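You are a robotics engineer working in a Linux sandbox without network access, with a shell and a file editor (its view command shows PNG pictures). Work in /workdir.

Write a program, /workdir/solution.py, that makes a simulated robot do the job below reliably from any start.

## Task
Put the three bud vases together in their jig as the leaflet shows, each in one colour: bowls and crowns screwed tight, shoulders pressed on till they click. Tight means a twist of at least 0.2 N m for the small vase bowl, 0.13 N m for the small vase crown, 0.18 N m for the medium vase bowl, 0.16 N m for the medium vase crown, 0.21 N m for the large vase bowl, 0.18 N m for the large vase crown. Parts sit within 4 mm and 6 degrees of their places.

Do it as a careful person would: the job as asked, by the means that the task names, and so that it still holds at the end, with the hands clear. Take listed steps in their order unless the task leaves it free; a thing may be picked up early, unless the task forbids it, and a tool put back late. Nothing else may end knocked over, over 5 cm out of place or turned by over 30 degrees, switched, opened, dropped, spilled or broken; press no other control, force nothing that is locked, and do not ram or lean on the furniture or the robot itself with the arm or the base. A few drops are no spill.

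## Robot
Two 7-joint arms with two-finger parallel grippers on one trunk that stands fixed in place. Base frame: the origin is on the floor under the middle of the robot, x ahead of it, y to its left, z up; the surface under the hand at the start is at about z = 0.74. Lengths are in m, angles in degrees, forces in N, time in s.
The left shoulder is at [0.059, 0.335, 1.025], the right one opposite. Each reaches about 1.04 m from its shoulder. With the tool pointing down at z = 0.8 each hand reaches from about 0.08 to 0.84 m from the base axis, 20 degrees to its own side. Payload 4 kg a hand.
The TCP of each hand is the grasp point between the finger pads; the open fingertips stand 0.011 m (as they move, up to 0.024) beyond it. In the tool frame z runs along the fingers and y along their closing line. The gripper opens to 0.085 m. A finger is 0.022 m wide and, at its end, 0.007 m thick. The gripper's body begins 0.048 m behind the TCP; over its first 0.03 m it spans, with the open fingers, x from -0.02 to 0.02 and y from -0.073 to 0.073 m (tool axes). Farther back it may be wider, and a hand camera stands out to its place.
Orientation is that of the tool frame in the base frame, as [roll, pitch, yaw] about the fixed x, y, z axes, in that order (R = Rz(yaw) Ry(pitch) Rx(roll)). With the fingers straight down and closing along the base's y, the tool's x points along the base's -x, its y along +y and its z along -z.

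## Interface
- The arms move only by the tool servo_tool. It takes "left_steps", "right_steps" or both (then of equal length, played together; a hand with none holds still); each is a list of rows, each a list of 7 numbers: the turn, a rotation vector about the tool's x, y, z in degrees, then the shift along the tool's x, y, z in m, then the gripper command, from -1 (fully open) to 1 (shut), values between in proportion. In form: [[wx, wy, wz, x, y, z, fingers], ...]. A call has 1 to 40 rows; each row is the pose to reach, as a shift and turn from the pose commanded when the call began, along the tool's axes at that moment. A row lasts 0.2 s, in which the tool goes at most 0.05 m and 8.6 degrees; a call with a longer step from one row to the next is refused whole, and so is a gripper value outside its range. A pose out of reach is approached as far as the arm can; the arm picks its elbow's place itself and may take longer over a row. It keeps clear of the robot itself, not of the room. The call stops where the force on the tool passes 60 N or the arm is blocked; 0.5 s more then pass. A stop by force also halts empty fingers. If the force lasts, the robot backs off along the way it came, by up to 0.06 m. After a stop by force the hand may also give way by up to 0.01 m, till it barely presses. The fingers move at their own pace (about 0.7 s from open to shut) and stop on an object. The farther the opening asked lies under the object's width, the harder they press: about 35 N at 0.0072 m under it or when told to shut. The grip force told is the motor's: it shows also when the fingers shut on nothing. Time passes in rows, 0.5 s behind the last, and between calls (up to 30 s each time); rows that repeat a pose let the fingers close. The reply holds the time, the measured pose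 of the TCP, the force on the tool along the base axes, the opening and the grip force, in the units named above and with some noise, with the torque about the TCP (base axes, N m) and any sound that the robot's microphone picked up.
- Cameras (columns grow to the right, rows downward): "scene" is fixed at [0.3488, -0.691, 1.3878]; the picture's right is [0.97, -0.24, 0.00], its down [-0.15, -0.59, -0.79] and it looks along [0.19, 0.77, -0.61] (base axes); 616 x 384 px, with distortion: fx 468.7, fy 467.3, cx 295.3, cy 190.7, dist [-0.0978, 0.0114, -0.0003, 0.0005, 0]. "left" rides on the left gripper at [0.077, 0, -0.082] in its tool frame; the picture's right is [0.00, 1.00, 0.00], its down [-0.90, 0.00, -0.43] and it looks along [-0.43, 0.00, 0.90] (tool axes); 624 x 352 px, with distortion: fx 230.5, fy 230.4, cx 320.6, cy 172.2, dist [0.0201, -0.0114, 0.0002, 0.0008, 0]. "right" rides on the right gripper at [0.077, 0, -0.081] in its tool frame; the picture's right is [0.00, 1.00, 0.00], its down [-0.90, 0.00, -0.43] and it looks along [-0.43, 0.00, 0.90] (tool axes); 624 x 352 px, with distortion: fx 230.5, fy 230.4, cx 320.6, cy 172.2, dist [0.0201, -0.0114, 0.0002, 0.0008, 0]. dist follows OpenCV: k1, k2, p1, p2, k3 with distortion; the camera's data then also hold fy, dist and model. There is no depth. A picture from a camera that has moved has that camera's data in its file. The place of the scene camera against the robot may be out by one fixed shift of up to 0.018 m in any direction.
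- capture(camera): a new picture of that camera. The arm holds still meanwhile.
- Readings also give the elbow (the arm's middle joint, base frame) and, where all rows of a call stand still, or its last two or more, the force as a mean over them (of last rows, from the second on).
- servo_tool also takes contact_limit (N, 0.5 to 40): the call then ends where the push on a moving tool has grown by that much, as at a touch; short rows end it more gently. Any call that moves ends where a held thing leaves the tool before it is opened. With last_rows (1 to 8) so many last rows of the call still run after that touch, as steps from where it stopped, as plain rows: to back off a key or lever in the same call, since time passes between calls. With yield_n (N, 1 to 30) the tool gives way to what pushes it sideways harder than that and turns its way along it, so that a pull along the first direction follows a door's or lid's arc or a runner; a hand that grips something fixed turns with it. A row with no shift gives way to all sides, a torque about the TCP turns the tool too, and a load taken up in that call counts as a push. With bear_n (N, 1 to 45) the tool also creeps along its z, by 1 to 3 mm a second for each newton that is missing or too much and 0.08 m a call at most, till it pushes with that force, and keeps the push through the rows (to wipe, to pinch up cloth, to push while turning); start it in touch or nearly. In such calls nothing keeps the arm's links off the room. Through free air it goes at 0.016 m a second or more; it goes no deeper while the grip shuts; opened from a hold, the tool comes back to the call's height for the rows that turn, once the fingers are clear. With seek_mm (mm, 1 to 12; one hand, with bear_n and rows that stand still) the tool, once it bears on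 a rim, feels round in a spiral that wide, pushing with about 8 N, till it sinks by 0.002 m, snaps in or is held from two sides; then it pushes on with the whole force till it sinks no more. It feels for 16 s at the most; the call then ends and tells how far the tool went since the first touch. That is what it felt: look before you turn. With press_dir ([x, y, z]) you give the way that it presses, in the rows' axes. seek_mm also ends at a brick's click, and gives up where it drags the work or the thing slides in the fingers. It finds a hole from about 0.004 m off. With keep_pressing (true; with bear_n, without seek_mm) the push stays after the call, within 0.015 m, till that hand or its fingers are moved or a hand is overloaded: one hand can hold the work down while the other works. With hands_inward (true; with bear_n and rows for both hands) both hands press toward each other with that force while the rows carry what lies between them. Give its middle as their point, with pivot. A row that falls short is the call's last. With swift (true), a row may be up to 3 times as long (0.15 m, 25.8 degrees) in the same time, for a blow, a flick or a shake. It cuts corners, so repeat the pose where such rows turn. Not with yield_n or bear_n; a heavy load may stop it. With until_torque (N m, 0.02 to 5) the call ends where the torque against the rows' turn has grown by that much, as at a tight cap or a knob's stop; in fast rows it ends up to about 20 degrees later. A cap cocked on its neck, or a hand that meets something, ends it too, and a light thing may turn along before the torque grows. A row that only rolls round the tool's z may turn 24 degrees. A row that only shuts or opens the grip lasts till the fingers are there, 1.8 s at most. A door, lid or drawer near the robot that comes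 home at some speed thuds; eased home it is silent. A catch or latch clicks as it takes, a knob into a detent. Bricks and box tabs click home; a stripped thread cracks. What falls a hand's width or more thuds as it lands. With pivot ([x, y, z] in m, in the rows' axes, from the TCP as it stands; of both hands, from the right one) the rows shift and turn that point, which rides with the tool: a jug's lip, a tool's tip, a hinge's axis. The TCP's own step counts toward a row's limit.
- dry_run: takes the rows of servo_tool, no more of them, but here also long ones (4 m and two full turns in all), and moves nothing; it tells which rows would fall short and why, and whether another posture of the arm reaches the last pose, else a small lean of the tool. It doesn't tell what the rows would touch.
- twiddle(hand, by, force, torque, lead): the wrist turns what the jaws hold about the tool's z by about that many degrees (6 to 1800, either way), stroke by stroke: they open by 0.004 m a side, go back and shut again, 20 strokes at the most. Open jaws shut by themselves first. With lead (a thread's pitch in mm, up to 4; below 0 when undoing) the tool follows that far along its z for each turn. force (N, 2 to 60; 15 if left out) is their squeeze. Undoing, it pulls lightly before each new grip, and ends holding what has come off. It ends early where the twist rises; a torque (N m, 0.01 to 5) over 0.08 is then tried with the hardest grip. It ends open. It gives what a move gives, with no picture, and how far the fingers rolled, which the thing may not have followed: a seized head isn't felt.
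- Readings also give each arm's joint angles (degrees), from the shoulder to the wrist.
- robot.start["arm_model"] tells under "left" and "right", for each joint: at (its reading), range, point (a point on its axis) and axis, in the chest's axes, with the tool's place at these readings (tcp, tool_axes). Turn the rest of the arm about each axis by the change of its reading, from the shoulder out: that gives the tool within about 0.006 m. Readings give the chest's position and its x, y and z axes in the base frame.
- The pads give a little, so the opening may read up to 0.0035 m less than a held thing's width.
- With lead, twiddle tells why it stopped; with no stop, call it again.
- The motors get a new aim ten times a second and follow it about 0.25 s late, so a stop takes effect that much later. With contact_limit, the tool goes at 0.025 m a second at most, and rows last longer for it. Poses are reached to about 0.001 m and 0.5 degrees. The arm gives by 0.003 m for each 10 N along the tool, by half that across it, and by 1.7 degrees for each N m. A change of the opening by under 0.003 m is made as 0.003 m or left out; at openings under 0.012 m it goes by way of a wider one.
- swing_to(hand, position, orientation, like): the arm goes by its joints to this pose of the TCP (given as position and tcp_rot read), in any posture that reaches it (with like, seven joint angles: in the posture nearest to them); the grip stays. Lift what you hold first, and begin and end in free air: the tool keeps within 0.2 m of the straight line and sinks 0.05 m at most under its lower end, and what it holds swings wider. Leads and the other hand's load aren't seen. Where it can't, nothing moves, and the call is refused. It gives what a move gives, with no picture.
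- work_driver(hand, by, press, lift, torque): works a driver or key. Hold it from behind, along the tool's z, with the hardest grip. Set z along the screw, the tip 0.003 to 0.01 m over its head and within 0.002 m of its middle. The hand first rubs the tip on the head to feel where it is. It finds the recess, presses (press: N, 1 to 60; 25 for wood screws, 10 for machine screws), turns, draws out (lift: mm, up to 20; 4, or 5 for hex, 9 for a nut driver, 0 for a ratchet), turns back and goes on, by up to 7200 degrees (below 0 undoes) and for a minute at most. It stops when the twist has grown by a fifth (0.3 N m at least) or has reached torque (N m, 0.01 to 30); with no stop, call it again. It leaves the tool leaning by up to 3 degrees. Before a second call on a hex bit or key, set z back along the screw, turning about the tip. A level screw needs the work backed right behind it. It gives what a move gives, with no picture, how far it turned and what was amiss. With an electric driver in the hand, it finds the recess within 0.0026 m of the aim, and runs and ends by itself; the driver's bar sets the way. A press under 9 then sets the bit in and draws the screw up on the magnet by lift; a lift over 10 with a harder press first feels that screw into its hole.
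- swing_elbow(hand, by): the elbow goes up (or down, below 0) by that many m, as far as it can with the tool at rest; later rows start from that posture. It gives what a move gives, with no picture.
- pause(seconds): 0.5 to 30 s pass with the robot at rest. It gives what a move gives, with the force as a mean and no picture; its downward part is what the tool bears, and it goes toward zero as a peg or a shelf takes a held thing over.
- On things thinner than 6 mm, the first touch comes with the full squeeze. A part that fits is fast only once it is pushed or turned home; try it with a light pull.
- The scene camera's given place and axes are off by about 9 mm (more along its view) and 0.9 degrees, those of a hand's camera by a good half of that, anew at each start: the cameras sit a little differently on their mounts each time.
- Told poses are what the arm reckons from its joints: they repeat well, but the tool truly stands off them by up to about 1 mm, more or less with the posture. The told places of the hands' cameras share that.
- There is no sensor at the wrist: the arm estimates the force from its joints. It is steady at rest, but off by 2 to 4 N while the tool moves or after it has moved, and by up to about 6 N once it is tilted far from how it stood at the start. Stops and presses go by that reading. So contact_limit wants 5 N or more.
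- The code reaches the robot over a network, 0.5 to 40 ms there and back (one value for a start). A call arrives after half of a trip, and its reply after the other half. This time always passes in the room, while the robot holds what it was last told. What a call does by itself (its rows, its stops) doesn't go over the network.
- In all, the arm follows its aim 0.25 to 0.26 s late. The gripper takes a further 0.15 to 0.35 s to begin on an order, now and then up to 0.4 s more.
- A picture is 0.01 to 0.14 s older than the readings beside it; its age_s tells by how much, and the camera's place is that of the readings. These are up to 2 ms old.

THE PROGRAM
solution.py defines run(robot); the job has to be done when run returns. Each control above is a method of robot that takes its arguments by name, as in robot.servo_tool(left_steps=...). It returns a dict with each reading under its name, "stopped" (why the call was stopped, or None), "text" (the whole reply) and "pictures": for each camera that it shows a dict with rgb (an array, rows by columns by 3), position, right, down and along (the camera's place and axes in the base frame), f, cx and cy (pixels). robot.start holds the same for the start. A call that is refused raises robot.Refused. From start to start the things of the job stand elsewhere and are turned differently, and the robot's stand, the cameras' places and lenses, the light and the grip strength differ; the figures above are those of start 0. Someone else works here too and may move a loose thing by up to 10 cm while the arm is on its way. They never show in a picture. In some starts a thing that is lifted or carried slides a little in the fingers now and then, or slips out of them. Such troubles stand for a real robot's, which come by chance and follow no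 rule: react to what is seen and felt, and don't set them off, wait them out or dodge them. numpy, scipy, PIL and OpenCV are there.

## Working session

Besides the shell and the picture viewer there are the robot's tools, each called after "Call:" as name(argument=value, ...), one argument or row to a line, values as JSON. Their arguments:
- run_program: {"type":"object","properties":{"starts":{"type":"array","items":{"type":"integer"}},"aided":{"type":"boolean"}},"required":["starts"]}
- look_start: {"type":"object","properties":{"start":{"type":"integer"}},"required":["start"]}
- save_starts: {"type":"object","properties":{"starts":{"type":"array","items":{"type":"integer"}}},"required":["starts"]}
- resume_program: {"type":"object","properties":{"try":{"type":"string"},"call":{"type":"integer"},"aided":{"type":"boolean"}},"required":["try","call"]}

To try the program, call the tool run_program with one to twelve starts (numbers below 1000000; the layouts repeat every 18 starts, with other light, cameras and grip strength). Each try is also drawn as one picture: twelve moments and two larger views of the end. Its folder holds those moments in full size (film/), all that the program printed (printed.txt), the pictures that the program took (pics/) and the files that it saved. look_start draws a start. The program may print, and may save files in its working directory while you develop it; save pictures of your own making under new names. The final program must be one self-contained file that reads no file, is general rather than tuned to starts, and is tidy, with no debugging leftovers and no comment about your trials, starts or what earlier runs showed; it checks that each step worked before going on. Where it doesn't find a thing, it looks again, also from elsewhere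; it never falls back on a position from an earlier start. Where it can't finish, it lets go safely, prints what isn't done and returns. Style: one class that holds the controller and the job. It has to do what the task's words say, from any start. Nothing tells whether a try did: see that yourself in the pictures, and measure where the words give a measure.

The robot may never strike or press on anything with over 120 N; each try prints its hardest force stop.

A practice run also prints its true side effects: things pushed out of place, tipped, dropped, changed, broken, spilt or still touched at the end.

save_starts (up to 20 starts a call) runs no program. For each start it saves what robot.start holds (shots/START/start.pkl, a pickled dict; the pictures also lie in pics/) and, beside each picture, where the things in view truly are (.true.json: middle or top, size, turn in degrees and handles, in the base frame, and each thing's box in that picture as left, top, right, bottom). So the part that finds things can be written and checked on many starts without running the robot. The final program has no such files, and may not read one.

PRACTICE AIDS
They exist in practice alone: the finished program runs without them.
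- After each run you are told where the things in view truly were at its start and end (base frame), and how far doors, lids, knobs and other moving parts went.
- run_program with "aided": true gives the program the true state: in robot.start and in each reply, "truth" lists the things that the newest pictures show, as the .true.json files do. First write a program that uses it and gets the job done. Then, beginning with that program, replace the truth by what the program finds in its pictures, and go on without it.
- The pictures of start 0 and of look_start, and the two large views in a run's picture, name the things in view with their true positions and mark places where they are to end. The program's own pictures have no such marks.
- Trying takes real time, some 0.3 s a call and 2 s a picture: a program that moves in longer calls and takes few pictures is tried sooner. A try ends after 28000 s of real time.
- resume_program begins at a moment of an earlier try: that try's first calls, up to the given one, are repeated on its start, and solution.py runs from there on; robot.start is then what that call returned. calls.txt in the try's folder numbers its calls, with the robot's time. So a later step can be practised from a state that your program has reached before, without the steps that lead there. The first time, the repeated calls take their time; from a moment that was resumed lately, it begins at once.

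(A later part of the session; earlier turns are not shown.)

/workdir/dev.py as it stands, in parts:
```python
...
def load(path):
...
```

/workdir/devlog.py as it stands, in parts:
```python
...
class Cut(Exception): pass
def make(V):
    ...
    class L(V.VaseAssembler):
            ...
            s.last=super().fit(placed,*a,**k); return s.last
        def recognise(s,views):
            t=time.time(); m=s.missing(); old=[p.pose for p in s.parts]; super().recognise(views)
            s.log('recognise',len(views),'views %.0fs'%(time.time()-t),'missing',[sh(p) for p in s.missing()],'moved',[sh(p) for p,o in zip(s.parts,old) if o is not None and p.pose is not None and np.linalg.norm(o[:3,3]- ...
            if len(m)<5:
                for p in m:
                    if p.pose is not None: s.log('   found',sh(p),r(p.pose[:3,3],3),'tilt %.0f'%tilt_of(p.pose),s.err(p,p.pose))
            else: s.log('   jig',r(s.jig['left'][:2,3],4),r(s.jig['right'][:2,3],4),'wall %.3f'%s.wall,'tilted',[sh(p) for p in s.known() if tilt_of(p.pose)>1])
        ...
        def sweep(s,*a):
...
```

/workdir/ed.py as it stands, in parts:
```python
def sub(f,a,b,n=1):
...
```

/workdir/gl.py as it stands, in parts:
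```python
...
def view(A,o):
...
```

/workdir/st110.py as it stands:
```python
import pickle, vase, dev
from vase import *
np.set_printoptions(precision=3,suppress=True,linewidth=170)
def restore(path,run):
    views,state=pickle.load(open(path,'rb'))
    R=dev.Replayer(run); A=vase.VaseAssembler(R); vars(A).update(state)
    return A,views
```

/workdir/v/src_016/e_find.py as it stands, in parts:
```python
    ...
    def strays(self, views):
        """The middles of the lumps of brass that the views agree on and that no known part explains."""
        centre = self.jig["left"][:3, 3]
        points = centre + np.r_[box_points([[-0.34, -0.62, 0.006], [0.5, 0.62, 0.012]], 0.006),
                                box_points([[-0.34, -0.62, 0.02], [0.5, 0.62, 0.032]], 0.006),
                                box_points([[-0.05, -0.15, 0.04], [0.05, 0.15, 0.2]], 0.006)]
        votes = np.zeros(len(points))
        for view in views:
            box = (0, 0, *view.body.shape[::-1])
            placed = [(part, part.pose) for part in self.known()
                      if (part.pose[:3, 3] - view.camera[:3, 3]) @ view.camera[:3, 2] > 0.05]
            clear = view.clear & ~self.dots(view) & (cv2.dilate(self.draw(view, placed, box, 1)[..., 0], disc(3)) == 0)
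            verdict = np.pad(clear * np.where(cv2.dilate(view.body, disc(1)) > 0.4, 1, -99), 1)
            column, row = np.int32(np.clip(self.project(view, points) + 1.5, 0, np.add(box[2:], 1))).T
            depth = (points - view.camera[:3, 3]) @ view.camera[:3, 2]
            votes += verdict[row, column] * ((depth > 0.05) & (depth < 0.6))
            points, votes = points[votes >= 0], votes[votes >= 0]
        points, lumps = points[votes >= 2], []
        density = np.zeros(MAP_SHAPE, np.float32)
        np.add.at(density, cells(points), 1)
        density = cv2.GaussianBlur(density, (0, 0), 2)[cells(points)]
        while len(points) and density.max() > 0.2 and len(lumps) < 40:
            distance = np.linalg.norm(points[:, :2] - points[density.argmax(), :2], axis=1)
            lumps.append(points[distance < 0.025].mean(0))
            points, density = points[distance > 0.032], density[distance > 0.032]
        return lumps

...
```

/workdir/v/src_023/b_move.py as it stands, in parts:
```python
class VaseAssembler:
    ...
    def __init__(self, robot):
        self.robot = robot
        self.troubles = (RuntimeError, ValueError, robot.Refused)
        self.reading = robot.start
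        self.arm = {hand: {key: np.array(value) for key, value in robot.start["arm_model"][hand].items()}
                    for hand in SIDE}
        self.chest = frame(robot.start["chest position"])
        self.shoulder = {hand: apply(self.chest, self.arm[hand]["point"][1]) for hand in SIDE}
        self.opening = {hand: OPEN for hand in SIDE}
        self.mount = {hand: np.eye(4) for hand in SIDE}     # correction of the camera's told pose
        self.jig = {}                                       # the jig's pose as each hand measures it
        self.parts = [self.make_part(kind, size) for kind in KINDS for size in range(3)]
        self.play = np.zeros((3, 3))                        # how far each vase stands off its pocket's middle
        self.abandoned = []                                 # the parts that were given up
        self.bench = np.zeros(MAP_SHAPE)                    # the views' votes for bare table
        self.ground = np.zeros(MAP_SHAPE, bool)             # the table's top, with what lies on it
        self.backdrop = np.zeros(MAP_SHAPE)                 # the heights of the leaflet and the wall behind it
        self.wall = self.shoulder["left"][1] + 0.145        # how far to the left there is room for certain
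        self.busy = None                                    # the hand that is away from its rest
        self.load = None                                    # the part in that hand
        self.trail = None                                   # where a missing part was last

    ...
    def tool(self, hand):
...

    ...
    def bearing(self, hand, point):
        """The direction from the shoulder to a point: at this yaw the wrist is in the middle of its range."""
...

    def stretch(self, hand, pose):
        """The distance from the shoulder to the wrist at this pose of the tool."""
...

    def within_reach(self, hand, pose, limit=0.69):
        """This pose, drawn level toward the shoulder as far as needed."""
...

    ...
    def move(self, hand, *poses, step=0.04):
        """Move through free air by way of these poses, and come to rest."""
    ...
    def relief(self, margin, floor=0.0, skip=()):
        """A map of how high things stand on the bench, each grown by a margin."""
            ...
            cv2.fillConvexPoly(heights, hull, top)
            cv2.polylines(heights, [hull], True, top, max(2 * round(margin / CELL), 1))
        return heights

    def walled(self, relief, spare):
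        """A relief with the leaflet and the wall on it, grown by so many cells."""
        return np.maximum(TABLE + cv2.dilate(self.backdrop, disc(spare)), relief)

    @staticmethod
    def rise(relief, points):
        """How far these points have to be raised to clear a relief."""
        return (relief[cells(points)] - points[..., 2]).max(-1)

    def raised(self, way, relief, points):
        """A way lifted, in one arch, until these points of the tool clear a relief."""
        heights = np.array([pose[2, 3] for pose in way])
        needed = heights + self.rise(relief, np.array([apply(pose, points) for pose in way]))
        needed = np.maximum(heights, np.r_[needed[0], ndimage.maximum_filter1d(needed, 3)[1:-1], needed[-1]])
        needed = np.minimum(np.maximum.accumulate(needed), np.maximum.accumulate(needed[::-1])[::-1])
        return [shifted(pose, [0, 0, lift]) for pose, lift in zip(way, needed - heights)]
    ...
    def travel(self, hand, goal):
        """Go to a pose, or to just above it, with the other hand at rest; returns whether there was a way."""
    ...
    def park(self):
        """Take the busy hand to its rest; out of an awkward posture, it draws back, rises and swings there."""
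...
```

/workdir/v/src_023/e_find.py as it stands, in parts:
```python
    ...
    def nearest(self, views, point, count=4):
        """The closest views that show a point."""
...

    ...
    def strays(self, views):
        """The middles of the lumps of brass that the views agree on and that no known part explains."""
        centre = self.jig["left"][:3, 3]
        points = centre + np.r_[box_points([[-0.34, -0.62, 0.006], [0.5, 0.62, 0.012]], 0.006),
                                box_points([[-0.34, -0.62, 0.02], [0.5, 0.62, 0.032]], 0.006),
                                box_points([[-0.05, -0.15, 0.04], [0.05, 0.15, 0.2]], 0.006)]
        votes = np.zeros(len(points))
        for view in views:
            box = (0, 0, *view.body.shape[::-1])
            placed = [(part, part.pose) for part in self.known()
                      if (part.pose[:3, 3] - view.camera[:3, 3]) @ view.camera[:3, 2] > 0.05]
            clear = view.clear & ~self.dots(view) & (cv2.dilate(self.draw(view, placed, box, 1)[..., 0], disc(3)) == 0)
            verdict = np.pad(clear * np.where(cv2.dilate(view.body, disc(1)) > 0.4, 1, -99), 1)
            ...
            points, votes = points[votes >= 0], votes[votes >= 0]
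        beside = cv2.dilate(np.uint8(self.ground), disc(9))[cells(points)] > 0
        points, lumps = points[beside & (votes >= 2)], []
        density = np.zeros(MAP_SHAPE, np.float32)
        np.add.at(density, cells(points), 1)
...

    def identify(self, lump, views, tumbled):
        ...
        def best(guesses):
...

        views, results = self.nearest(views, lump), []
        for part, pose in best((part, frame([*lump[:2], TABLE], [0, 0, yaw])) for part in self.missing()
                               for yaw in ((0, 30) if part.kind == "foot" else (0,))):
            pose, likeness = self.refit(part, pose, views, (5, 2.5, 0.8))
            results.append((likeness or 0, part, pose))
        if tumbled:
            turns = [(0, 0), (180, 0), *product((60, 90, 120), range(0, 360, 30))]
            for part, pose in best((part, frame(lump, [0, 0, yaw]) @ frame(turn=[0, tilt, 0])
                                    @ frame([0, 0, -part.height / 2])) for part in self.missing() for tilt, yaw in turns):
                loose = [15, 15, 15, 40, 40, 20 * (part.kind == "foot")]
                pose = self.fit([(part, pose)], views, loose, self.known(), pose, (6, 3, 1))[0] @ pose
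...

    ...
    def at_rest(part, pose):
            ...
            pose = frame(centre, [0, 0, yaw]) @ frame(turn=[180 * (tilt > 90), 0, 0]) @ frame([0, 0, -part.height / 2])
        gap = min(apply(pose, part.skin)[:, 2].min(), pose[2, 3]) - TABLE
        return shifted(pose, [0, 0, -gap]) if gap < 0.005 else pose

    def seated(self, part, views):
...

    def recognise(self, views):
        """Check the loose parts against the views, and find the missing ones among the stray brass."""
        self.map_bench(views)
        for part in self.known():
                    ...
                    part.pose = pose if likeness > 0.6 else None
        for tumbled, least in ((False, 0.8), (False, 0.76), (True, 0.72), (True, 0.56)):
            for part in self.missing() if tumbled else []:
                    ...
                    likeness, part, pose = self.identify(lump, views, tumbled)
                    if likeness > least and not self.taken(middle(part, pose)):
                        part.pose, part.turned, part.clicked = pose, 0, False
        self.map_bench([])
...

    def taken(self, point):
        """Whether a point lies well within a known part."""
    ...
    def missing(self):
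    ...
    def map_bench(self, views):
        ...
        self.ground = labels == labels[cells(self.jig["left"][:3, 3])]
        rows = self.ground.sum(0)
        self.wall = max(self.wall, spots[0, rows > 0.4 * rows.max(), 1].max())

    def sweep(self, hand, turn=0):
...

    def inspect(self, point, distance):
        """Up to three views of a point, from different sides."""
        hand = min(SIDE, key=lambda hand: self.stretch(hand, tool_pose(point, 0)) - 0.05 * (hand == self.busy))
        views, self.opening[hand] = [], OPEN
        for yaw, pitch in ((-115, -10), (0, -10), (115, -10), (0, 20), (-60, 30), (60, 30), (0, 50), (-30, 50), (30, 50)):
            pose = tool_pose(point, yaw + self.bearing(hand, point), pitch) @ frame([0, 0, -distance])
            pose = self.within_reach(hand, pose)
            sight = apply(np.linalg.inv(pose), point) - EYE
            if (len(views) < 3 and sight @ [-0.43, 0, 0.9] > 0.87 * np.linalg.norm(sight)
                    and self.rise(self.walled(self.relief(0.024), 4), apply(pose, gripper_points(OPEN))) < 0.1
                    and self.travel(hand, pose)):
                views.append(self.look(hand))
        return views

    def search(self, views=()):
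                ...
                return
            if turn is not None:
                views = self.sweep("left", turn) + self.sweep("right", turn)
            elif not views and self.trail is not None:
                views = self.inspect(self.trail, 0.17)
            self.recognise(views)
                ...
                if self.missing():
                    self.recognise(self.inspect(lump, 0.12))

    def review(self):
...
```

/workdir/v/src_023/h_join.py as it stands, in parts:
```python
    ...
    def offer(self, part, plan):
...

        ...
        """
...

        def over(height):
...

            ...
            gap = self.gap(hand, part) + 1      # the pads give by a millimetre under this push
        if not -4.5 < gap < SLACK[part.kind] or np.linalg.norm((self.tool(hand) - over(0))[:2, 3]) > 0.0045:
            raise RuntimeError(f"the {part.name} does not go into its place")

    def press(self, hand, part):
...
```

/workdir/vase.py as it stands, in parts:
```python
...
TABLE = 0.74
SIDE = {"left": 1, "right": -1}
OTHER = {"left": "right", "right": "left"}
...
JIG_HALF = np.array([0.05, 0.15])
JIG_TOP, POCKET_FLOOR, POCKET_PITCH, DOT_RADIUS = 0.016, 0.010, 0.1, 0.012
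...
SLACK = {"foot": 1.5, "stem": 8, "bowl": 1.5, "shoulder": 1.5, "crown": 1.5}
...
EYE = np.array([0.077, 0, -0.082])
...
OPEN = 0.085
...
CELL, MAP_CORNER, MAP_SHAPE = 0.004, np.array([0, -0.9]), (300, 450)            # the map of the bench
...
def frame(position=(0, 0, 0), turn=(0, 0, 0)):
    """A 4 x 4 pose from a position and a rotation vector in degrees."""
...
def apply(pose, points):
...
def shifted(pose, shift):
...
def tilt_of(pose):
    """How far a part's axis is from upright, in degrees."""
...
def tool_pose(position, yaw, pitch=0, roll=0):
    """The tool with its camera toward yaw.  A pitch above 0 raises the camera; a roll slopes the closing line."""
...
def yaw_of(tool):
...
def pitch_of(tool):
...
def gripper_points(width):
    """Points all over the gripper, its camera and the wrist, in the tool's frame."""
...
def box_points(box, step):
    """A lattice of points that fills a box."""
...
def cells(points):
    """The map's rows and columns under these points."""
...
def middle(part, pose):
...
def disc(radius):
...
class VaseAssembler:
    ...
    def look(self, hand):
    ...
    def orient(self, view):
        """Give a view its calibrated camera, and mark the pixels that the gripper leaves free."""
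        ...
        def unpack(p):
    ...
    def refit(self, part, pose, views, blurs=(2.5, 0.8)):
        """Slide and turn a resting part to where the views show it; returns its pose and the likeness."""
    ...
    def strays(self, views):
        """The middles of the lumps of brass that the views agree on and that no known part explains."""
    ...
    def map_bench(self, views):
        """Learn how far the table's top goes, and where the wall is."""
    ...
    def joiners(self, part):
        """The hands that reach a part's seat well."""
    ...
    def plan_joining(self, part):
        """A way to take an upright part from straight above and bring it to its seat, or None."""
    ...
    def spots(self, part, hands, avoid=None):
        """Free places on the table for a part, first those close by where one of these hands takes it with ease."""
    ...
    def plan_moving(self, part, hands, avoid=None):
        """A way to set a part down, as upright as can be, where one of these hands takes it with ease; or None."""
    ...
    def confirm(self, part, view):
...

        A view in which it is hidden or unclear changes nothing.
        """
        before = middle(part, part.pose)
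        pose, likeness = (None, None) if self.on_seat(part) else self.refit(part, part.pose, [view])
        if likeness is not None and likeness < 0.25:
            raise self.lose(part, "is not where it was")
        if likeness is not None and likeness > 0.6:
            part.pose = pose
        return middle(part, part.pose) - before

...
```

View /workdir/v/s.png

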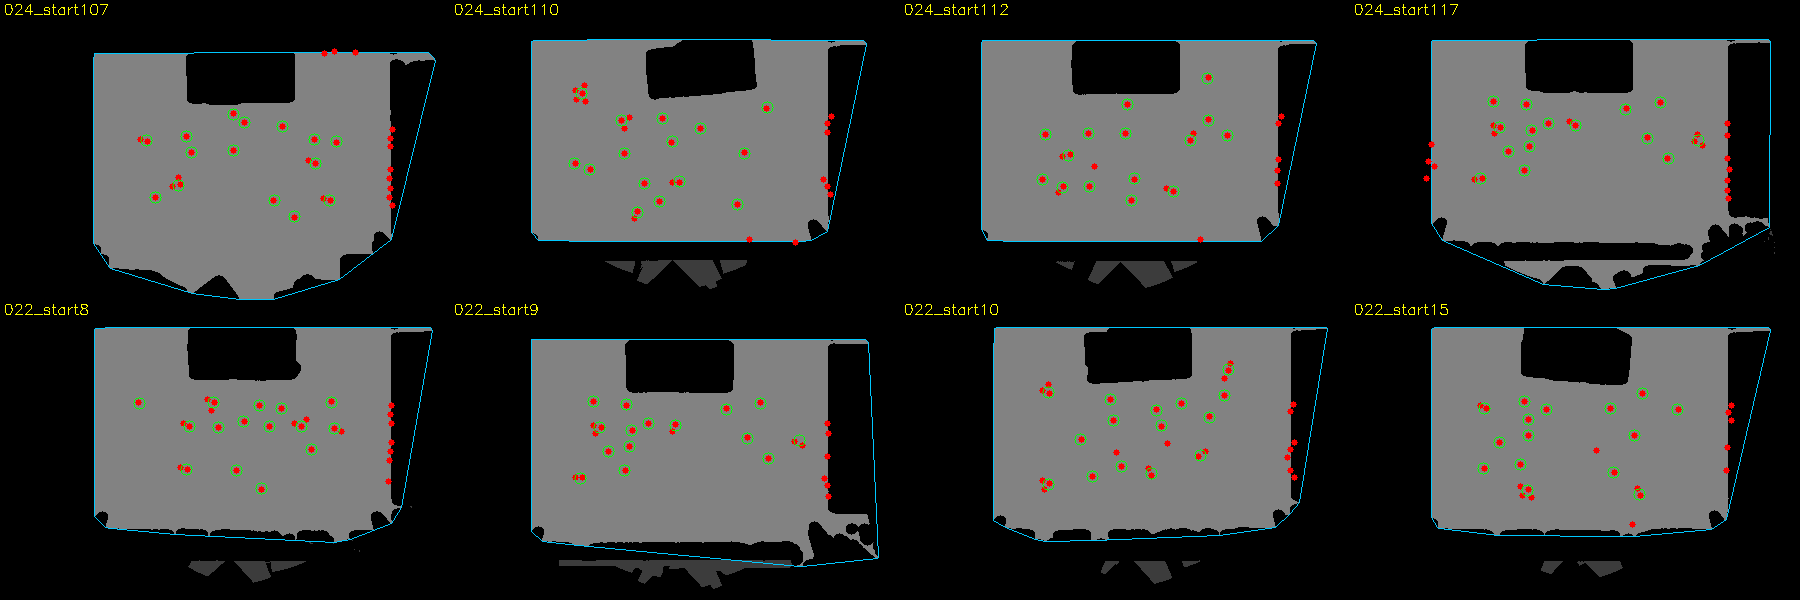

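```bash
cd /workdir && python3 - <<'E'
from ed import sub
sub('b_move.py','''        self.ground = np.zeros(MAP_SHAPE, bool)             # the table's top, with what lies on it
''','''        self.ground = np.zeros(MAP_SHAPE, bool)             # the table's top, with what lies on it
        self.field = np.zeros(MAP_SHAPE, bool)              # where parts may lie: the same, without its very edge
''')
sub('e_find.py','''        points = centre + np.r_[box_points([[-0.34, -0.62, 0.006], [0.5, 0.62, 0.012]], 0.006),
                                box_points([[-0.34, -0.62, 0.02], [0.5, 0.62, 0.032]], 0.006),
                                box_points([[-0.05, -0.15, 0.04], [0.05, 0.15, 0.2]], 0.006)]
        votes = np.zeros(len(points))
''','''        points = centre + np.r_[box_points([[-0.31, -0.62, 0.006], [0.5, 0.62, 0.012]], 0.006),
                                box_points([[-0.31, -0.62, 0.02], [0.5, 0.62, 0.032]], 0.006),
                                box_points([[-0.05, -0.15, 0.04], [0.05, 0.15, 0.2]], 0.006)]
        points = points[self.field[cells(points)]]
        votes = np.zeros(len(points))
''')
sub('e_find.py','''        beside = cv2.dilate(np.uint8(self.ground), disc(9))[cells(points)] > 0
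        points, lumps = points[beside & (votes >= 2)], []
''','''        points, lumps = points[votes >= 2], []
''')
sub('e_find.py','''        views, results = self.nearest(views, lump), []
        for part, pose in best((part, frame([*lump[:2], TABLE], [0, 0, yaw])) for part in self.missing()
                               for yaw in ((0, 30) if part.kind == "foot" else (0,))):
''','''        views, results = self.nearest(views, lump), []
        base = [*lump[:2], TABLE + JIG_TOP * self.over_jig(lump)]
        shapes = [(part, spin) for part in self.missing() for spin in ((0, 30) if part.kind == "foot" else (0,))]
        for part, pose in best((part, frame(base, [0, 0, spin])) for part, spin in shapes):
''')
sub('e_find.py','''            for part, pose in best((part, frame(lump, [0, 0, yaw]) @ frame(turn=[0, tilt, 0])
                                    @ frame([0, 0, -part.height / 2])) for part in self.missing() for tilt, yaw in turns):
''','''            turns = [frame(lump, [0, 0, yaw]) @ frame(turn=[0, tilt, 0]) for tilt, yaw in turns]
            for part, pose in best((part, turn @ frame([0, 0, -part.height / 2], [0, 0, spin]))
                                   for part, spin in shapes for turn in turns):
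''')
sub('e_find.py','''    @staticmethod
    def at_rest(part, pose):
        """A fitted pose, made true where the part evidently stands on an end or touches the table."""
''','''    def over_jig(self, points):
        return (abs(apply(np.linalg.inv(self.jig["left"]), points)[..., :2]) < JIG_HALF).all(-1)

    def at_rest(self, part, pose):
        """A fitted pose, made true where the part evidently stands on an end, on the table or on the jig's board."""
''')
sub('e_find.py','''        gap = min(apply(pose, part.skin)[:, 2].min(), pose[2, 3]) - TABLE
        return shifted(pose, [0, 0, -gap]) if gap < 0.005 else pose
''','''        skin = apply(pose, part.skin)
        gap = min(skin[:, 2].min(), pose[2, 3]) - TABLE
        if gap > 0.005 and self.over_jig(skin).any():
            gap = gap - JIG_TOP if abs(gap - JIG_TOP) < 0.004 else 0
        return shifted(pose, [0, 0, -gap])
''')
sub('e_find.py','''    def recognise(self, views):
        """Check the loose parts against the views, and find the missing ones among the stray brass."""
''','''    def recognise(self, views, poorest=0.56):
        """Check the loose parts against the views, and find the missing ones among the stray brass, clearest first."""
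''')
sub('e_find.py','''(True, 0.72), (True, 0.56)):''','''(True, 0.72), (True, poorest)):''')
sub('e_find.py','''                    if likeness > least and not self.taken(middle(part, pose)):
''','''                    if likeness > least and self.field[cells(middle(part, pose))] and not self.taken(middle(part, pose)):
''')
sub('e_find.py','''        rows = self.ground.sum(0)
        self.wall = max(self.wall, spots[0, rows > 0.4 * rows.max(), 1].max())
''','''        rows, columns = (count > 0.4 * count.max() for count in (self.ground.sum(1), self.ground.sum(0)))
        self.field = (cv2.erode(np.uint8(np.outer(rows, columns)), disc(6)) & cv2.dilate(np.uint8(self.ground), disc(9))) > 0
        self.wall = max(self.wall, spots[0, columns, 1].max())
''')
sub('e_find.py','''    def inspect(self, point, distance):
        """Up to three views of a point, from different sides."""
        hand = min(SIDE, key=lambda hand: self.stretch(hand, tool_pose(point, 0)) - 0.05 * (hand == self.busy))
        views, self.opening[hand] = [], OPEN
        for yaw, pitch in ((-115, -10), (0, -10), (115, -10), (0, 20), (-60, 30), (60, 30), (0, 50), (-30, 50), (30, 50)):
            pose = tool_pose(point, yaw + self.bearing(hand, point), pitch) @ frame([0, 0, -distance])
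            pose = self.within_reach(hand, pose)
            sight = apply(np.linalg.inv(pose), point) - EYE
            if (len(views) < 3 and sight @ [-0.43, 0, 0.9] > 0.87 * np.linalg.norm(sight)
                    and self.rise(self.walled(self.relief(0.024), 4), apply(pose, gripper_points(OPEN))) < 0.1
                    and self.travel(hand, pose)):
                views.append(self.look(hand))
        return views
''','''    def glances(self, hand, point, distance):
        """Views of a point, from one side after the other."""
        self.opening[hand] = OPEN
        for yaw, pitch in zip((-115, 0, 115, 0, -60, 60, 0, -30, 30), (-10, -10, -10, 20, 30, 30, 50, 50, 50)):
            pose = tool_pose(point, yaw + self.bearing(hand, point), pitch) @ frame([0, 0, -distance])
            pose = self.within_reach(hand, pose)
            sight = apply(np.linalg.inv(pose), point) - EYE
            if (sight @ [-0.43, 0, 0.9] > 0.87 * np.linalg.norm(sight)
                    and self.rise(self.walled(self.relief(0.024), 4), apply(pose, gripper_points(OPEN))) < 0.1
                    and self.travel(hand, pose)):
                yield self.look(hand)

    def inspect(self, point, distance):
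        """Three views of a point; a hand that does not get them sets out afresh, and then the other one helps."""
        hand = min(SIDE, key=lambda hand: self.stretch(hand, tool_pose(point, 0)) - 0.05 * (hand == self.busy))
        views = list(islice(self.glances(hand, point, distance), 3))
        if len(views) < 3:
            self.park()
            views = max(views, list(islice(self.glances(hand, point, distance), 3)), key=len)
        return views + list(islice(self.glances(OTHER[hand], point, distance), 2 * (len(views) < 2)))
''')
sub('e_find.py','''            if turn is not None:
                views = self.sweep("left", turn) + self.sweep("right", turn)
''','''            if turn is not None:
                self.park()
                views = self.sweep("left", turn) + self.sweep("right", turn)
''')
sub('e_find.py','''                    self.recognise(self.inspect(lump, 0.12))
''','''                    self.recognise(self.inspect(lump, 0.12), 0.56 if turn is None else 0.42)
''')
sub('h_join.py','''        if not -4.5 < gap < SLACK[part.kind] or np.linalg.norm((self.tool(hand) - over(0))[:2, 3]) > 0.0045:
''','''        if not -4.5 < gap < SLACK[part.kind] or np.linalg.norm((self.tool(hand) - over(0))[:2, 3]) > 0.0045:
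            self.move(hand, shifted(self.tool(hand), [0, 0, headroom + 0.016]), step=0.004)
''')
E
sed -i 's/def recognise(s,views):/def recognise(s,views,*a):/; s/super().recognise(views)$/super().recognise(views,*a)/' devlog.py; grep -n "recognise" devlog.py | cut -c1-200; python3 build.py; python3 lint.py
```

```text
23:        def recognise(s,views,*a):
24:            t=time.time(); m=s.missing(); old=[p.pose for p in s.parts]; super().recognise(views,*a)
25:            s.log('recognise',len(views),'views %.0fs'%(time.time()-t),'missing',[sh(p) for p in s.missing()],'moved',[sh(p) for p,o in zip(s.parts,old) if o is not None and p.pose is not None and 
long lines: [317, 638, 913, 938, 946, 1076, 1181, 1347]
```

```bash
cd /workdir && for r in 112 117; do echo == $r; grep -v "confirm 0.[6-9]\|seated\|square_up\|measure 0.[6-9]" runs/024_start$r/log.txt | cut -c1-190 | grep -v "^joined" | awk 'NR>2' | grep -v "touch'\]" ; done
```

```text
== 112
  85.7 #51 PICK small foot left [0.664, 0.146, 0.8] yaw -17 roll -0 pitch 0->0 w 0.005 to seat
 136.9 #68    servo {'bear_n': 10, 'seek_mm': 3} gap -0.5 F [0.1, 4.9, 6.9] ['the left tool went since the first touch: [-0.0019, -0.001, -0.0003]']
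 141.1 #71 PICK medium foot left [0.45, 0.248, 0.805] yaw -13 roll -0 pitch 0->0 w 0.006 to seat
 158.6 #84    DROP medium foot row 3 of 6 rel [-0.001, 0.0, 0.032] []
setback: the medium vase foot was dropped (test)
 172.3 #90 recognise 3 views 7s missing [] moved []
 172.3 #90    found medium foot [0.527, -0.01, 0.757] tilt 0 err[-0.6, -0.6, 0.5] tilt 0 dyaw 0.4
 172.3 #90 PICK medium foot left [0.527, -0.01, 0.822] yaw -36 roll -0 pitch 0->0 w 0.006 to seat
 205.8 #111 PICK large foot left [0.579, 0.223, 0.81] yaw -12 roll -0 pitch 0->0 w 0.008 to seat
 234.7 #131 PICK small stem left [0.666, -0.006, 0.767] yaw -29 roll -0 pitch 0->0 w 0.02 to seat
 247.3 #140    DROP small stem row 7 of 17 rel [0.033, 0.051, 0.083] []
setback: the small vase stem was dropped (test)
 260.9 #146 recognise 3 views 2s missing [] moved []
 260.9 #146    found small stem [0.659, 0.07, 0.747] tilt 75 err[0.3, -0.8, -0.1] tilt 73
 279.8 #152 recognise 3 views 1s missing [] moved []
 279.8 #152    found small stem [0.659, 0.07, 0.747] tilt 73 err[-0.0, -1.0, -0.1] tilt 73
 279.8 #152 PICK small stem left [0.652, 0.059, 0.767] yaw -122 roll -0 pitch -10->60 w 0.02 to [0.62, 0.23]
 323.9 #170 recognise 3 views 0s missing [] moved []
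 323.9 #170    found small stem [0.633, 0.239, 0.74] tilt 0 err[-0.5, -0.5, -0.4] tilt 0
 323.9 #170 PICK small stem left [0.633, 0.239, 0.767] yaw 40 roll -0 pitch 0->0 w 0.02 to seat
 354.2 #192 PICK medium stem left [0.479, 0.326, 0.769] yaw -1 roll -0 pitch 0->0 w 0.02 to seat
 374.5 #206    DROP medium stem row 3 of 6 rel [0.0, 0.0, 0.086] []
setback: the medium vase stem was dropped (test)
 388.6 #212 recognise 3 views 1s missing [] moved ['small crown']
 388.6 #212    found medium stem [0.48, 0.036, 0.748] tilt 78 err[-0.9, -0.6, 0.2] tilt 75
 406.6 #218 recognise 3 views 1s missing [] moved []
 406.6 #218    found medium stem [0.48, 0.036, 0.747] tilt 76 err[-0.7, -0.5, 0.2] tilt 75
 406.6 #218 PICK medium stem left [0.483, 0.026, 0.771] yaw -39 roll 15 pitch -5->60 w 0.02 to [0.35, 0.05]
 433.1 #232 PICK medium stem left [0.362, 0.059, 0.769] yaw -42 roll -0 pitch 0->0 w 0.02 to seat
 467.7 #255 PICK large stem left [0.773, -0.01, 0.769] yaw -26 roll -0 pitch 25->25 w 0.021 to [0.64, 0.18]
 487.4 #266 PICK large stem left [0.652, 0.179, 0.771] yaw -15 roll -0 pitch 0->0 w 0.021 to seat
 507.9 #281    DROP large stem row 4 of 6 rel [-0.0, -0.099, 0.094] ['heard: thud']
setback: the large vase stem was dropped (test)
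 525.5 #288 recognise 3 views 3s missing [] moved []
 525.5 #288    found large stem [0.456, -0.094, 0.748] tilt 78 err[-0.9, 0.1, 0.0] tilt 103
 543.5 #294 recognise 3 views 2s missing [] moved []
 543.5 #294    found large stem [0.457, -0.094, 0.748] tilt 76 err[-0.8, -0.0, 0.3] tilt 103
 543.5 #294 PICK large stem left [0.457, -0.11, 0.771] yaw -66 roll 15 pitch -5->60 w 0.021 to [0.36, -0.12]
 580.5 #310 PICK large stem right [0.38, -0.122, 0.771] yaw 83 roll -0 pitch 0->0 w 0.021 to seat
 619.9 #331 PICK small bowl right [0.717, -0.335, 0.78] yaw -0 roll -0 pitch 0->0 w 0.044 to seat
 651.0 #352    servo {'bear_n': 5} gap -0.5 F [0.9, 0.6, 4.4] []
 712.0 #353    twiddle 1260 ['fingers rolled: 750.0', 'strokes: 5']
 752.1 #354    twiddle 1260 ['fingers rolled: 271.0', 'strokes: 4', 'stopped: the twist at the wrist rose to the torque asked for']
 754.4 #356 PICK medium bowl right [0.397, -0.026, 0.783] yaw 32 roll -0 pitch 0->0 w 0.052 to seat
 780.4 #377    servo {'bear_n': 5} gap -0.3 F [0.5, 0.7, 6.0] []
 840.9 #378    twiddle 1260 ['fingers rolled: 770.0', 'strokes: 5']
 877.9 #379    twiddle 1260 ['fingers rolled: 200.0', 'strokes: 4', 'stopped: the twist at the wrist rose to the torque asked for']
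 880.6 #381 PICK large bowl right [0.637, -0.264, 0.786] yaw 7 roll -0 pitch 0->0 w 0.06 to seat
 896.1 #392    DROP large bowl row 14 of 17 rel [-0.065, -0.1, 0.094] []
setback: the large vase bowl was dropped (test)
 908.4 #398 recognise 3 views 2s missing [] moved []
 908.4 #398    found large bowl [0.519, -0.142, 0.755] tilt 0 err[-2.3, -0.5, -0.2] tilt 0
 908.4 #398 PICK large bowl right [0.519, -0.142, 0.801] yaw 23 roll -0 pitch 0->0 w 0.06 to seat
 937.0 #416    servo {'bear_n': 5} gap -0.9 F [0.4, 0.1, 3.0] []
 997.3 #417    twiddle 1260 ['fingers rolled: 790.0', 'strokes: 5']
1033.2 #418    twiddle 1260 ['fingers rolled: 193.0', 'strokes: 4', 'stopped: the twist at the wrist rose to the torque asked for']
1035.4 #420 PICK small shoulder right [0.655, -0.414, 0.764] yaw -8 roll -0 pitch 0->0 w 0.043 to seat
1075.3 #446    servo {'bear_n': 28} z 0.8913 F [-2.5, -3.4, 27.6] ['heard: snap']
1080.2 #450 PICK medium shoulder left [0.453, 0.14, 0.763] yaw 24 roll -0 pitch 0->0 w 0.051 to seat
1104.9 #464    DROP medium shoulder row 6 of 17 rel [-0.09, 0.093, 0.049] []
setback: the medium vase shoulder was dropped (test)
1119.5 #470 recognise 3 views 0s missing [] moved []
1119.5 #470    found medium shoulder [0.465, 0.09, 0.74] tilt 0 err[-1.0, -0.7, -0.0] tilt 0
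1119.5 #470 PICK medium shoulder right [0.465, 0.09, 0.763] yaw 176 roll -0 pitch 0->0 w 0.051 to seat
1166.7 #497    servo {'bear_n': 28} z 0.9072 F [-4.6, -3.5, 28.0] ['heard: snap']
1171.5 #501 PICK large shoulder right [0.433, -0.196, 0.763] yaw 0 roll -0 pitch 0->0 w 0.058 to seat
1203.9 #523    servo {'bear_n': 28} z 0.9233 F [-5.9, -3.9, 28.4] ['heard: snap']
1209.0 #527 PICK small crown right [0.473, -0.042, 0.78] yaw 145 roll -0 pitch 0->0 w 0.036 to seat
1244.3 #547    servo {'bear_n': 5} gap -0.1 F [2.9, 0.0, 3.0] []
1312.1 #548    twiddle 900 ['fingers rolled: 609.0', 'strokes: 6', 'stopped: the twist at the wrist rose to the torque asked for']
1314.3 #550 PICK medium crown right [0.88, -0.333, 0.78] yaw 0 roll -0 pitch 30->30 w 0.043 to [0.66, -0.34]
1338.0 #564 PICK medium crown right [0.671, -0.342, 0.782] yaw -1 roll -0 pitch 0->0 w 0.043 to seat
1355.1 #575    DROP medium crown row 3 of 6 rel [-0.001, 0.0, 0.16] ['heard: thud']
setback: the medium vase crown was dropped (test)
1367.6 #581 recognise 3 views 1s missing [] moved []
1367.6 #581    found medium crown [0.422, -0.013, 0.77] tilt 180 err[-0.4, 0.1, 0.0] tilt 180
1385.9 #587 recognise 3 views 2s missing [] moved []
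1385.9 #587    found medium crown [0.422, -0.013, 0.77] tilt 180 err[-0.4, -0.2, 0.0] tilt 180
1385.9 #587    plan_moving medium crown True 2.4s
1385.9 #587 PICK medium crown right [0.42, -0.026, 0.773] yaw 81 roll -0 pitch 60->-35 w 0.022 to [0.4, -0.01]
1432.9 #608 recognise 3 views 1s missing [] moved []
1432.9 #608    found medium crown [0.406, -0.018, 0.75] tilt 70 err[-1.0, -0.3, 0.2] tilt 70
1450.7 #614 recognise 3 views 2s missing [] moved []
1450.7 #614    found medium crown [0.406, -0.018, 0.75] tilt 70 err[-1.0, -0.3, 0.3] tilt 70
1450.7 #614 PICK medium crown right [0.43, -0.029, 0.772] yaw -13 roll 14 pitch 6->60 w 0.043 to [0.4, -0.03]
1495.5 #632 recognise 3 views 0s missing [] moved []
1495.5 #632    found medium crown [0.401, -0.024, 0.74] tilt 0 err[-1.4, 0.2, 0.0] tilt 0
1495.5 #632 PICK medium crown right [0.401, -0.024, 0.782] yaw 42 roll -0 pitch 0->0 w 0.043 to seat
1524.1 #653    servo {'bear_n': 5} gap -0.3 F [1.2, -0.7, 3.9] []
1591.9 #654    twiddle 900 ['fingers rolled: 610.0', 'strokes: 6', 'stopped: the twist at the wrist rose to the torque asked for']
1594.2 #656 PICK large crown left [0.66, 0.315, 0.784] yaw -2 roll -0 pitch 0->0 w 0.05 to [0.42, 0.04]
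1625.1 #672 PICK large crown right [0.419, 0.039, 0.784] yaw 46 roll -0 pitch 0->0 w 0.049 to seat
1659.3 #694    servo {'bear_n': 5} gap -0.9 F [0.1, -1.1, 4.8] []
1725.8 #695    twiddle 900 ['fingers rolled: 623.0', 'strokes: 6', 'stopped: the twist at the wrist rose to the torque asked for']
all three vases are put together
1747.8 #705 END real 2565s cpu 60s elbow-wall 0.167 {'servo_tool': (497, 1342), 'swing_to': (12, 31), 'capture': (187, 235), 'twiddle': (9, 888)}
== 117
  84.8 #50 PICK small foot left [0.704, 0.106, 0.8] yaw -20 roll -0 pitch 0->0 w 0.005 to seat
 135.8 #72 PICK medium foot left [0.485, 0.375, 0.805] yaw 5 roll -0 pitch 0->0 w 0.006 to seat
 155.0 #84    DROP medium foot row 4 of 6 rel [0.0, 0.0, 0.032] []
setback: the medium vase foot was dropped (test)
 169.4 #90 recognise 3 views 1s missing [] moved []
 169.4 #90    found medium foot [0.562, -0.02, 0.75] tilt 0 err[-1.3, 0.0, -0.6] tilt 0 dyaw -0.0
 169.4 #90 PICK medium foot left [0.562, -0.02, 0.815] yaw -35 roll -0 pitch 0->0 w 0.006 to seat
 175.0 #92    confirm 0.00 [0.0, 0.0] err[-1.3, 0.0, -0.6] tilt 0 dyaw -0.0 w 0.0296
 178.3 #95    confirm 0.00 [0.0, 0.0] err[-1.3, 0.0, -0.6] tilt 0 dyaw -0.0 w 0.0296
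 183.0 #100    confirm 0.00 [0.0, 0.0] err[-1.3, 0.0, -0.6] tilt 0 dyaw -0.0 w 0.0056
 185.9 #102 PICK large foot left [0.689, 0.3, 0.81] yaw -3 roll -0 pitch 0->0 w 0.008 to seat
 216.8 #122 PICK small stem left [0.676, 0.17, 0.767] yaw -15 roll -0 pitch 0->0 w 0.02 to seat
 246.8 #143 PICK medium stem left [0.788, 0.326, 0.769] yaw -1 roll -0 pitch 15->15 w 0.02 to [0.67, 0.32]
 269.3 #157 PICK medium stem left [0.671, 0.32, 0.769] yaw -1 roll -0 pitch 0->0 w 0.02 to seat
 299.0 #177 PICK large stem left [0.515, 0.199, 0.771] yaw -17 roll -0 pitch 0->0 w 0.021 to seat
 313.2 #187    DROP large stem row 9 of 22 rel [-0.054, 0.078, 0.073] []
setback: the large vase stem was dropped (test)
 326.9 #193 recognise 3 views 1s missing [] moved []
 326.9 #193    found large stem [0.505, 0.111, 0.748] tilt 78 err[-0.4, -0.5, 0.0] tilt 77
 344.8 #199 recognise 3 views 2s missing [] moved []
 344.8 #199    found large stem [0.505, 0.111, 0.748] tilt 77 err[-0.5, -0.5, 0.1] tilt 77
 344.8 #199 PICK large stem left [0.49, 0.124, 0.772] yaw -27 roll -0 pitch 0->0 w 0.026 to [0.45, 0.12]
 384.4 #219 recognise 3 views 1s missing [] moved []
 384.4 #219    found large stem [0.426, 0.119, 0.748] tilt 78 err[-0.1, 0.2, 0.0] tilt 77
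 402.1 #225 recognise 3 views 1s missing [] moved []
 402.1 #225    found large stem [0.426, 0.119, 0.748] tilt 77 err[0.2, 0.2, 0.0] tilt 77
 402.1 #225 PICK large stem left [0.442, 0.125, 0.768] yaw 20 roll -0 pitch -15->60 w 0.021 to [0.41, 0.11]
 422.2 #236 PICK large stem left [0.42, 0.12, 0.771] yaw -31 roll -0 pitch 0->0 w 0.021 to seat
 453.3 #254 PICK small bowl right [0.783, -0.342, 0.78] yaw -1 roll -0 pitch 15->15 w 0.044 to [0.67, -0.4]
 480.6 #267 PICK small bowl right [0.671, -0.4, 0.78] yaw 24 roll -0 pitch 0->0 w 0.044 to seat
 511.4 #288    servo {'bear_n': 5} gap -0.5 F [-0.1, -2.7, 5.1] []
 572.5 #289    twiddle 1260 ['fingers rolled: 750.0', 'strokes: 5']
 613.2 #290    twiddle 1260 ['fingers rolled: 276.0', 'strokes: 4', 'stopped: the twist at the wrist rose to the torque asked for']
 615.6 #292 PICK medium bowl right [0.645, -0.291, 0.783] yaw 4 roll -0 pitch 0->0 w 0.052 to seat
 644.9 #313    servo {'bear_n': 5} gap -0.4 F [-1.4, -1.0, 2.0] []
 704.1 #314    twiddle 1260 ['fingers rolled: 770.0', 'strokes: 5']
 741.4 #315    twiddle 1260 ['fingers rolled: 225.0', 'strokes: 4', 'stopped: the twist at the wrist rose to the torque asked for']
 743.7 #317 PICK large bowl right [0.696, -0.003, 0.786] yaw 27 roll -0 pitch 0->0 w 0.06 to seat
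 769.0 #335    servo {'bear_n': 5} gap -1.3 F [-0.3, 0.7, 4.8] []
 830.1 #336    twiddle 1260 ['fingers rolled: 790.0', 'strokes: 5']
 865.8 #337    twiddle 1260 ['fingers rolled: 199.0', 'strokes: 4', 'stopped: the twist at the wrist rose to the torque asked for']
 868.0 #339 PICK small shoulder right [0.564, -0.376, 0.764] yaw -5 roll -0 pitch 0->0 w 0.043 to seat
 887.0 #351    DROP small shoulder row 19 of 29 rel [-0.097, -0.03, 0.076] []
setback: the small vase shoulder was dropped (test)
 899.2 #357 recognise 3 views 0s missing [] moved []
 899.2 #357    found small shoulder [0.464, -0.082, 0.74] tilt 0 err[-0.2, 0.7, 0.4] tilt 0
 899.2 #357 PICK small shoulder right [0.464, -0.082, 0.764] yaw 152 roll -0 pitch 0->0 w 0.043 to seat
 939.8 #385    servo {'bear_n': 28} z 0.8921 F [-4.0, -3.9, 28.2] ['heard: snap']
 944.6 #389 PICK medium shoulder left [0.778, 0.194, 0.765] yaw -11 roll -0 pitch 15->15 w 0.051 to [0.67, 0.32]
 976.4 #406 PICK medium shoulder left [0.671, 0.32, 0.763] yaw -1 roll -0 pitch 0->0 w 0.051 to seat
1012.7 #431    servo {'bear_n': 28} z 0.9073 F [-5.6, 4.0, 28.2] ['heard: snap']
1017.6 #435 PICK large shoulder right [0.637, -0.498, 0.763] yaw -16 roll -0 pitch 0->0 w 0.058 to seat
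1057.5 #459    servo {'bear_n': 28} z 0.9235 F [-5.8, -5.0, 29.3] ['heard: snap']
1062.3 #463 PICK small crown left [0.592, 0.265, 0.779] yaw -28 roll -0 pitch 0->0 w 0.037 to seat
1097.8 #485    servo {'bear_n': 5} gap -0.3 F [2.5, -0.6, 3.1] []
1156.8 #486    twiddle 900 ['fingers rolled: 622.0', 'strokes: 6', 'stopped: the twist at the wrist rose to the torque asked for']
1159.0 #488 PICK medium crown right [0.761, -0.206, 0.782] yaw 30 roll -0 pitch 0->0 w 0.043 to seat
1196.6 #510    servo {'bear_n': 5} gap -0.6 F [-2.5, -0.9, 4.2] []
1263.4 #511    twiddle 900 ['fingers rolled: 610.0', 'strokes: 6', 'stopped: the twist at the wrist rose to the torque asked for']
1265.7 #513 PICK large crown left [0.613, 0.18, 0.784] yaw 44 roll -0 pitch 0->0 w 0.049 to [0.42, 0.04]
1295.8 #529 PICK large crown right [0.42, 0.039, 0.784] yaw 46 roll -0 pitch 0->0 w 0.05 to seat
1328.5 #549    servo {'bear_n': 5} gap -0.7 F [-1.9, -2.1, 3.7] []
1396.2 #550    twiddle 900 ['fingers rolled: 629.0', 'strokes: 6', 'stopped: the twist at the wrist rose to the torque asked for']
all three vases are put together
1417.9 #560 END real 2158s cpu 45s elbow-wall 0.163 {'servo_tool': (403, 1030), 'swing_to': (9, 20), 'capture': (139, 180), 'twiddle': (9, 872)}
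```

```bash
cd /workdir && cat > t22.py <<'E'
from st110 import *
import time
A,views=restore('v/r110.pkl','runs/024_start110')
for v in views.values(): A.orient(v)
p=A.parts[0]
for a,b in ((72,78),(78,84),(84,90),(95,102),(143,163),(170,180),(180,186),(186,192)):
    p.pose=None; vs=[views[n] for n in views if a<n<=b]; t=time.time()
    A.map_bench([]); ls=A.strays(vs); A.recognise(vs,.42)
    print(a,b,len(ls),'lumps',None if p.pose is None else (middle(p,p.pose)-vs[-1].truth[p.name]['centre'],round(tilt_of(p.pose)),'%.2f'%A.refit(p,p.pose,A.nearest(vs,middle(p,p.pose)))[1]),'%.0fs'%(time.time()-t),[q.name for q in A.missing()])
    if b==90:
        for n in (92,95,104,107,128,131,137):
            q,l=A.refit(p,p.pose,[views[n]]); print('   confirm',n,'%.2f'%(l or 0),(middle(p,q)-middle(p,p.pose))*1000)
del views
A,views=restore('v/r107.pkl','runs/024_start107')
for v in views.values(): A.orient(v)
p=A.parts[5]
for a,b in ((231,237),(237,243),(243,270),(270,276)):
    p.pose=None; vs=[views[n] for n in views if a<n<=b]; t=time.time()
    A.recognise(vs)
    print(a,b,None if p.pose is None else (middle(p,p.pose)-vs[-1].truth[p.name]['centre'],round(tilt_of(p.pose)),'%.2f'%A.refit(p,p.pose,A.nearest(vs,middle(p,p.pose)))[1]),'%.0fs'%(time.time()-t))
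A.reading=dev.unpack(dev.load('runs/024_start107')[275][2])
if p.pose is not None:
    pl=A.plan_joining(p); print('join',pl and (pl.hand,yaw_of(pl.tool),pl.opening))
    pl=A.plan_moving(p,A.joiners(p)); print('move',pl and (pl.hand,yaw_of(pl.tool),pitch_of(pl.tool),pl.opening))
E
python3 t22.py
```

```text
72 78 1 lumps (array([ 0.001, -0.001, -0.   ]), 108, '0.69') 6s []
78 84 1 lumps (array([ 0.001, -0.   ,  0.   ]), 107, '0.77') 3s []
84 90 1 lumps (array([ 0.001, -0.   ,  0.   ]), 107, '0.80') 4s []
   confirm 92 0.62 [ 1.941 -1.793  0.   ]
   confirm 95 0.91 [ 6.52  -4.025  0.   ]
   confirm 104 0.65 [ 2.277 -2.678  0.   ]
   confirm 107 0.86 [ 6.187 -4.31   0.   ]
   confirm 128 0.72 [ 0.422 -0.248  0.   ]
   confirm 131 0.87 [ 0.14  -0.057  0.   ]
   confirm 137 0.88 [-0.789  0.5    0.   ]
95 102 1 lumps (array([ 0.001, -0.   ,  0.   ]), 107, '0.79') 4s []
143 163 2 lumps (array([-0.   , -0.001,  0.002]), 119, '0.76') 11s []
170 180 0 lumps None 0s ['small vase foot']
180 186 0 lumps None 0s ['small vase foot']
186 192 0 lumps None 0s ['small vase foot']
231 237 (array([0.001, 0.001, 0.   ]), 0, '0.69') 2s
237 243 (array([0.   , 0.001, 0.   ]), 0, '0.69') 2s
243 270 (array([0.   , 0.001, 0.   ]), 0, '0.65') 3s
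270 276 (array([0.   , 0.001, 0.   ]), 0, '0.68') 2s
join None
move ('right', np.float64(23.267699562414876), np.float64(0.0), np.float64(0.031))
```

```bash
cd /workdir && python3 - <<'E'
from ed import sub
sub('g_handle.py','''        A view in which it is hidden or unclear changes nothing.
        """
        before = middle(part, part.pose)
''','''        A view in which it is hidden or unclear, or that is too flat to tell its distance, changes nothing.
        """
        before = middle(part, part.pose)
        sight = view.camera[:3, 3] - before
''')
sub('g_handle.py','''        if likeness is not None and likeness > 0.6:
''','''        if likeness is not None and likeness > 0.6 and sight[2] > 0.45 * np.linalg.norm(sight):
''')
E
python3 build.py; python3 lint.py; for n in $(python3 lint.py | grep -o '[0-9]\+'); do sed -n ${n}p vase.py; done
```

```text
long lines: [317, 638, 913, 938, 946, 1076, 1181, 1348]
        rows = [[*map(float, turn_of(back @ pose)), *map(float, (back @ pose)[:3, 3]), float(fingers)] for pose in poses]
            hexagon = circle(36) * HEX_FLATS[size] / 2 / np.cos(np.radians((np.arange(36)[:, None] * 10 + 30) % 60 - 30))
                    if likeness > least and self.field[cells(middle(part, pose))] and not self.taken(middle(part, pose)):
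            vote = np.float32(share > 0.95) - (share < 0.6) * cv2.erode(np.uint8(view.clear & (view.body < 0.1)), disc(6))
        self.field = (cv2.erode(np.uint8(np.outer(rows, columns)), disc(6)) & cv2.dilate(np.uint8(self.ground), disc(9))) > 0
        tiers = [(cost, self.walled(self.relief(margin, skip=skip), spare), snug) for cost, margin, spare, snug in tiers]
                    if self.rehearse(hand, plan.tool, plan.angles, [plan.goal], plan.width, (part, plan.held)) is not None:
                                          **({"torque": TIGHT[part.kind][part.size] + 0.17} if by > 0 else {"force": 40}))
```

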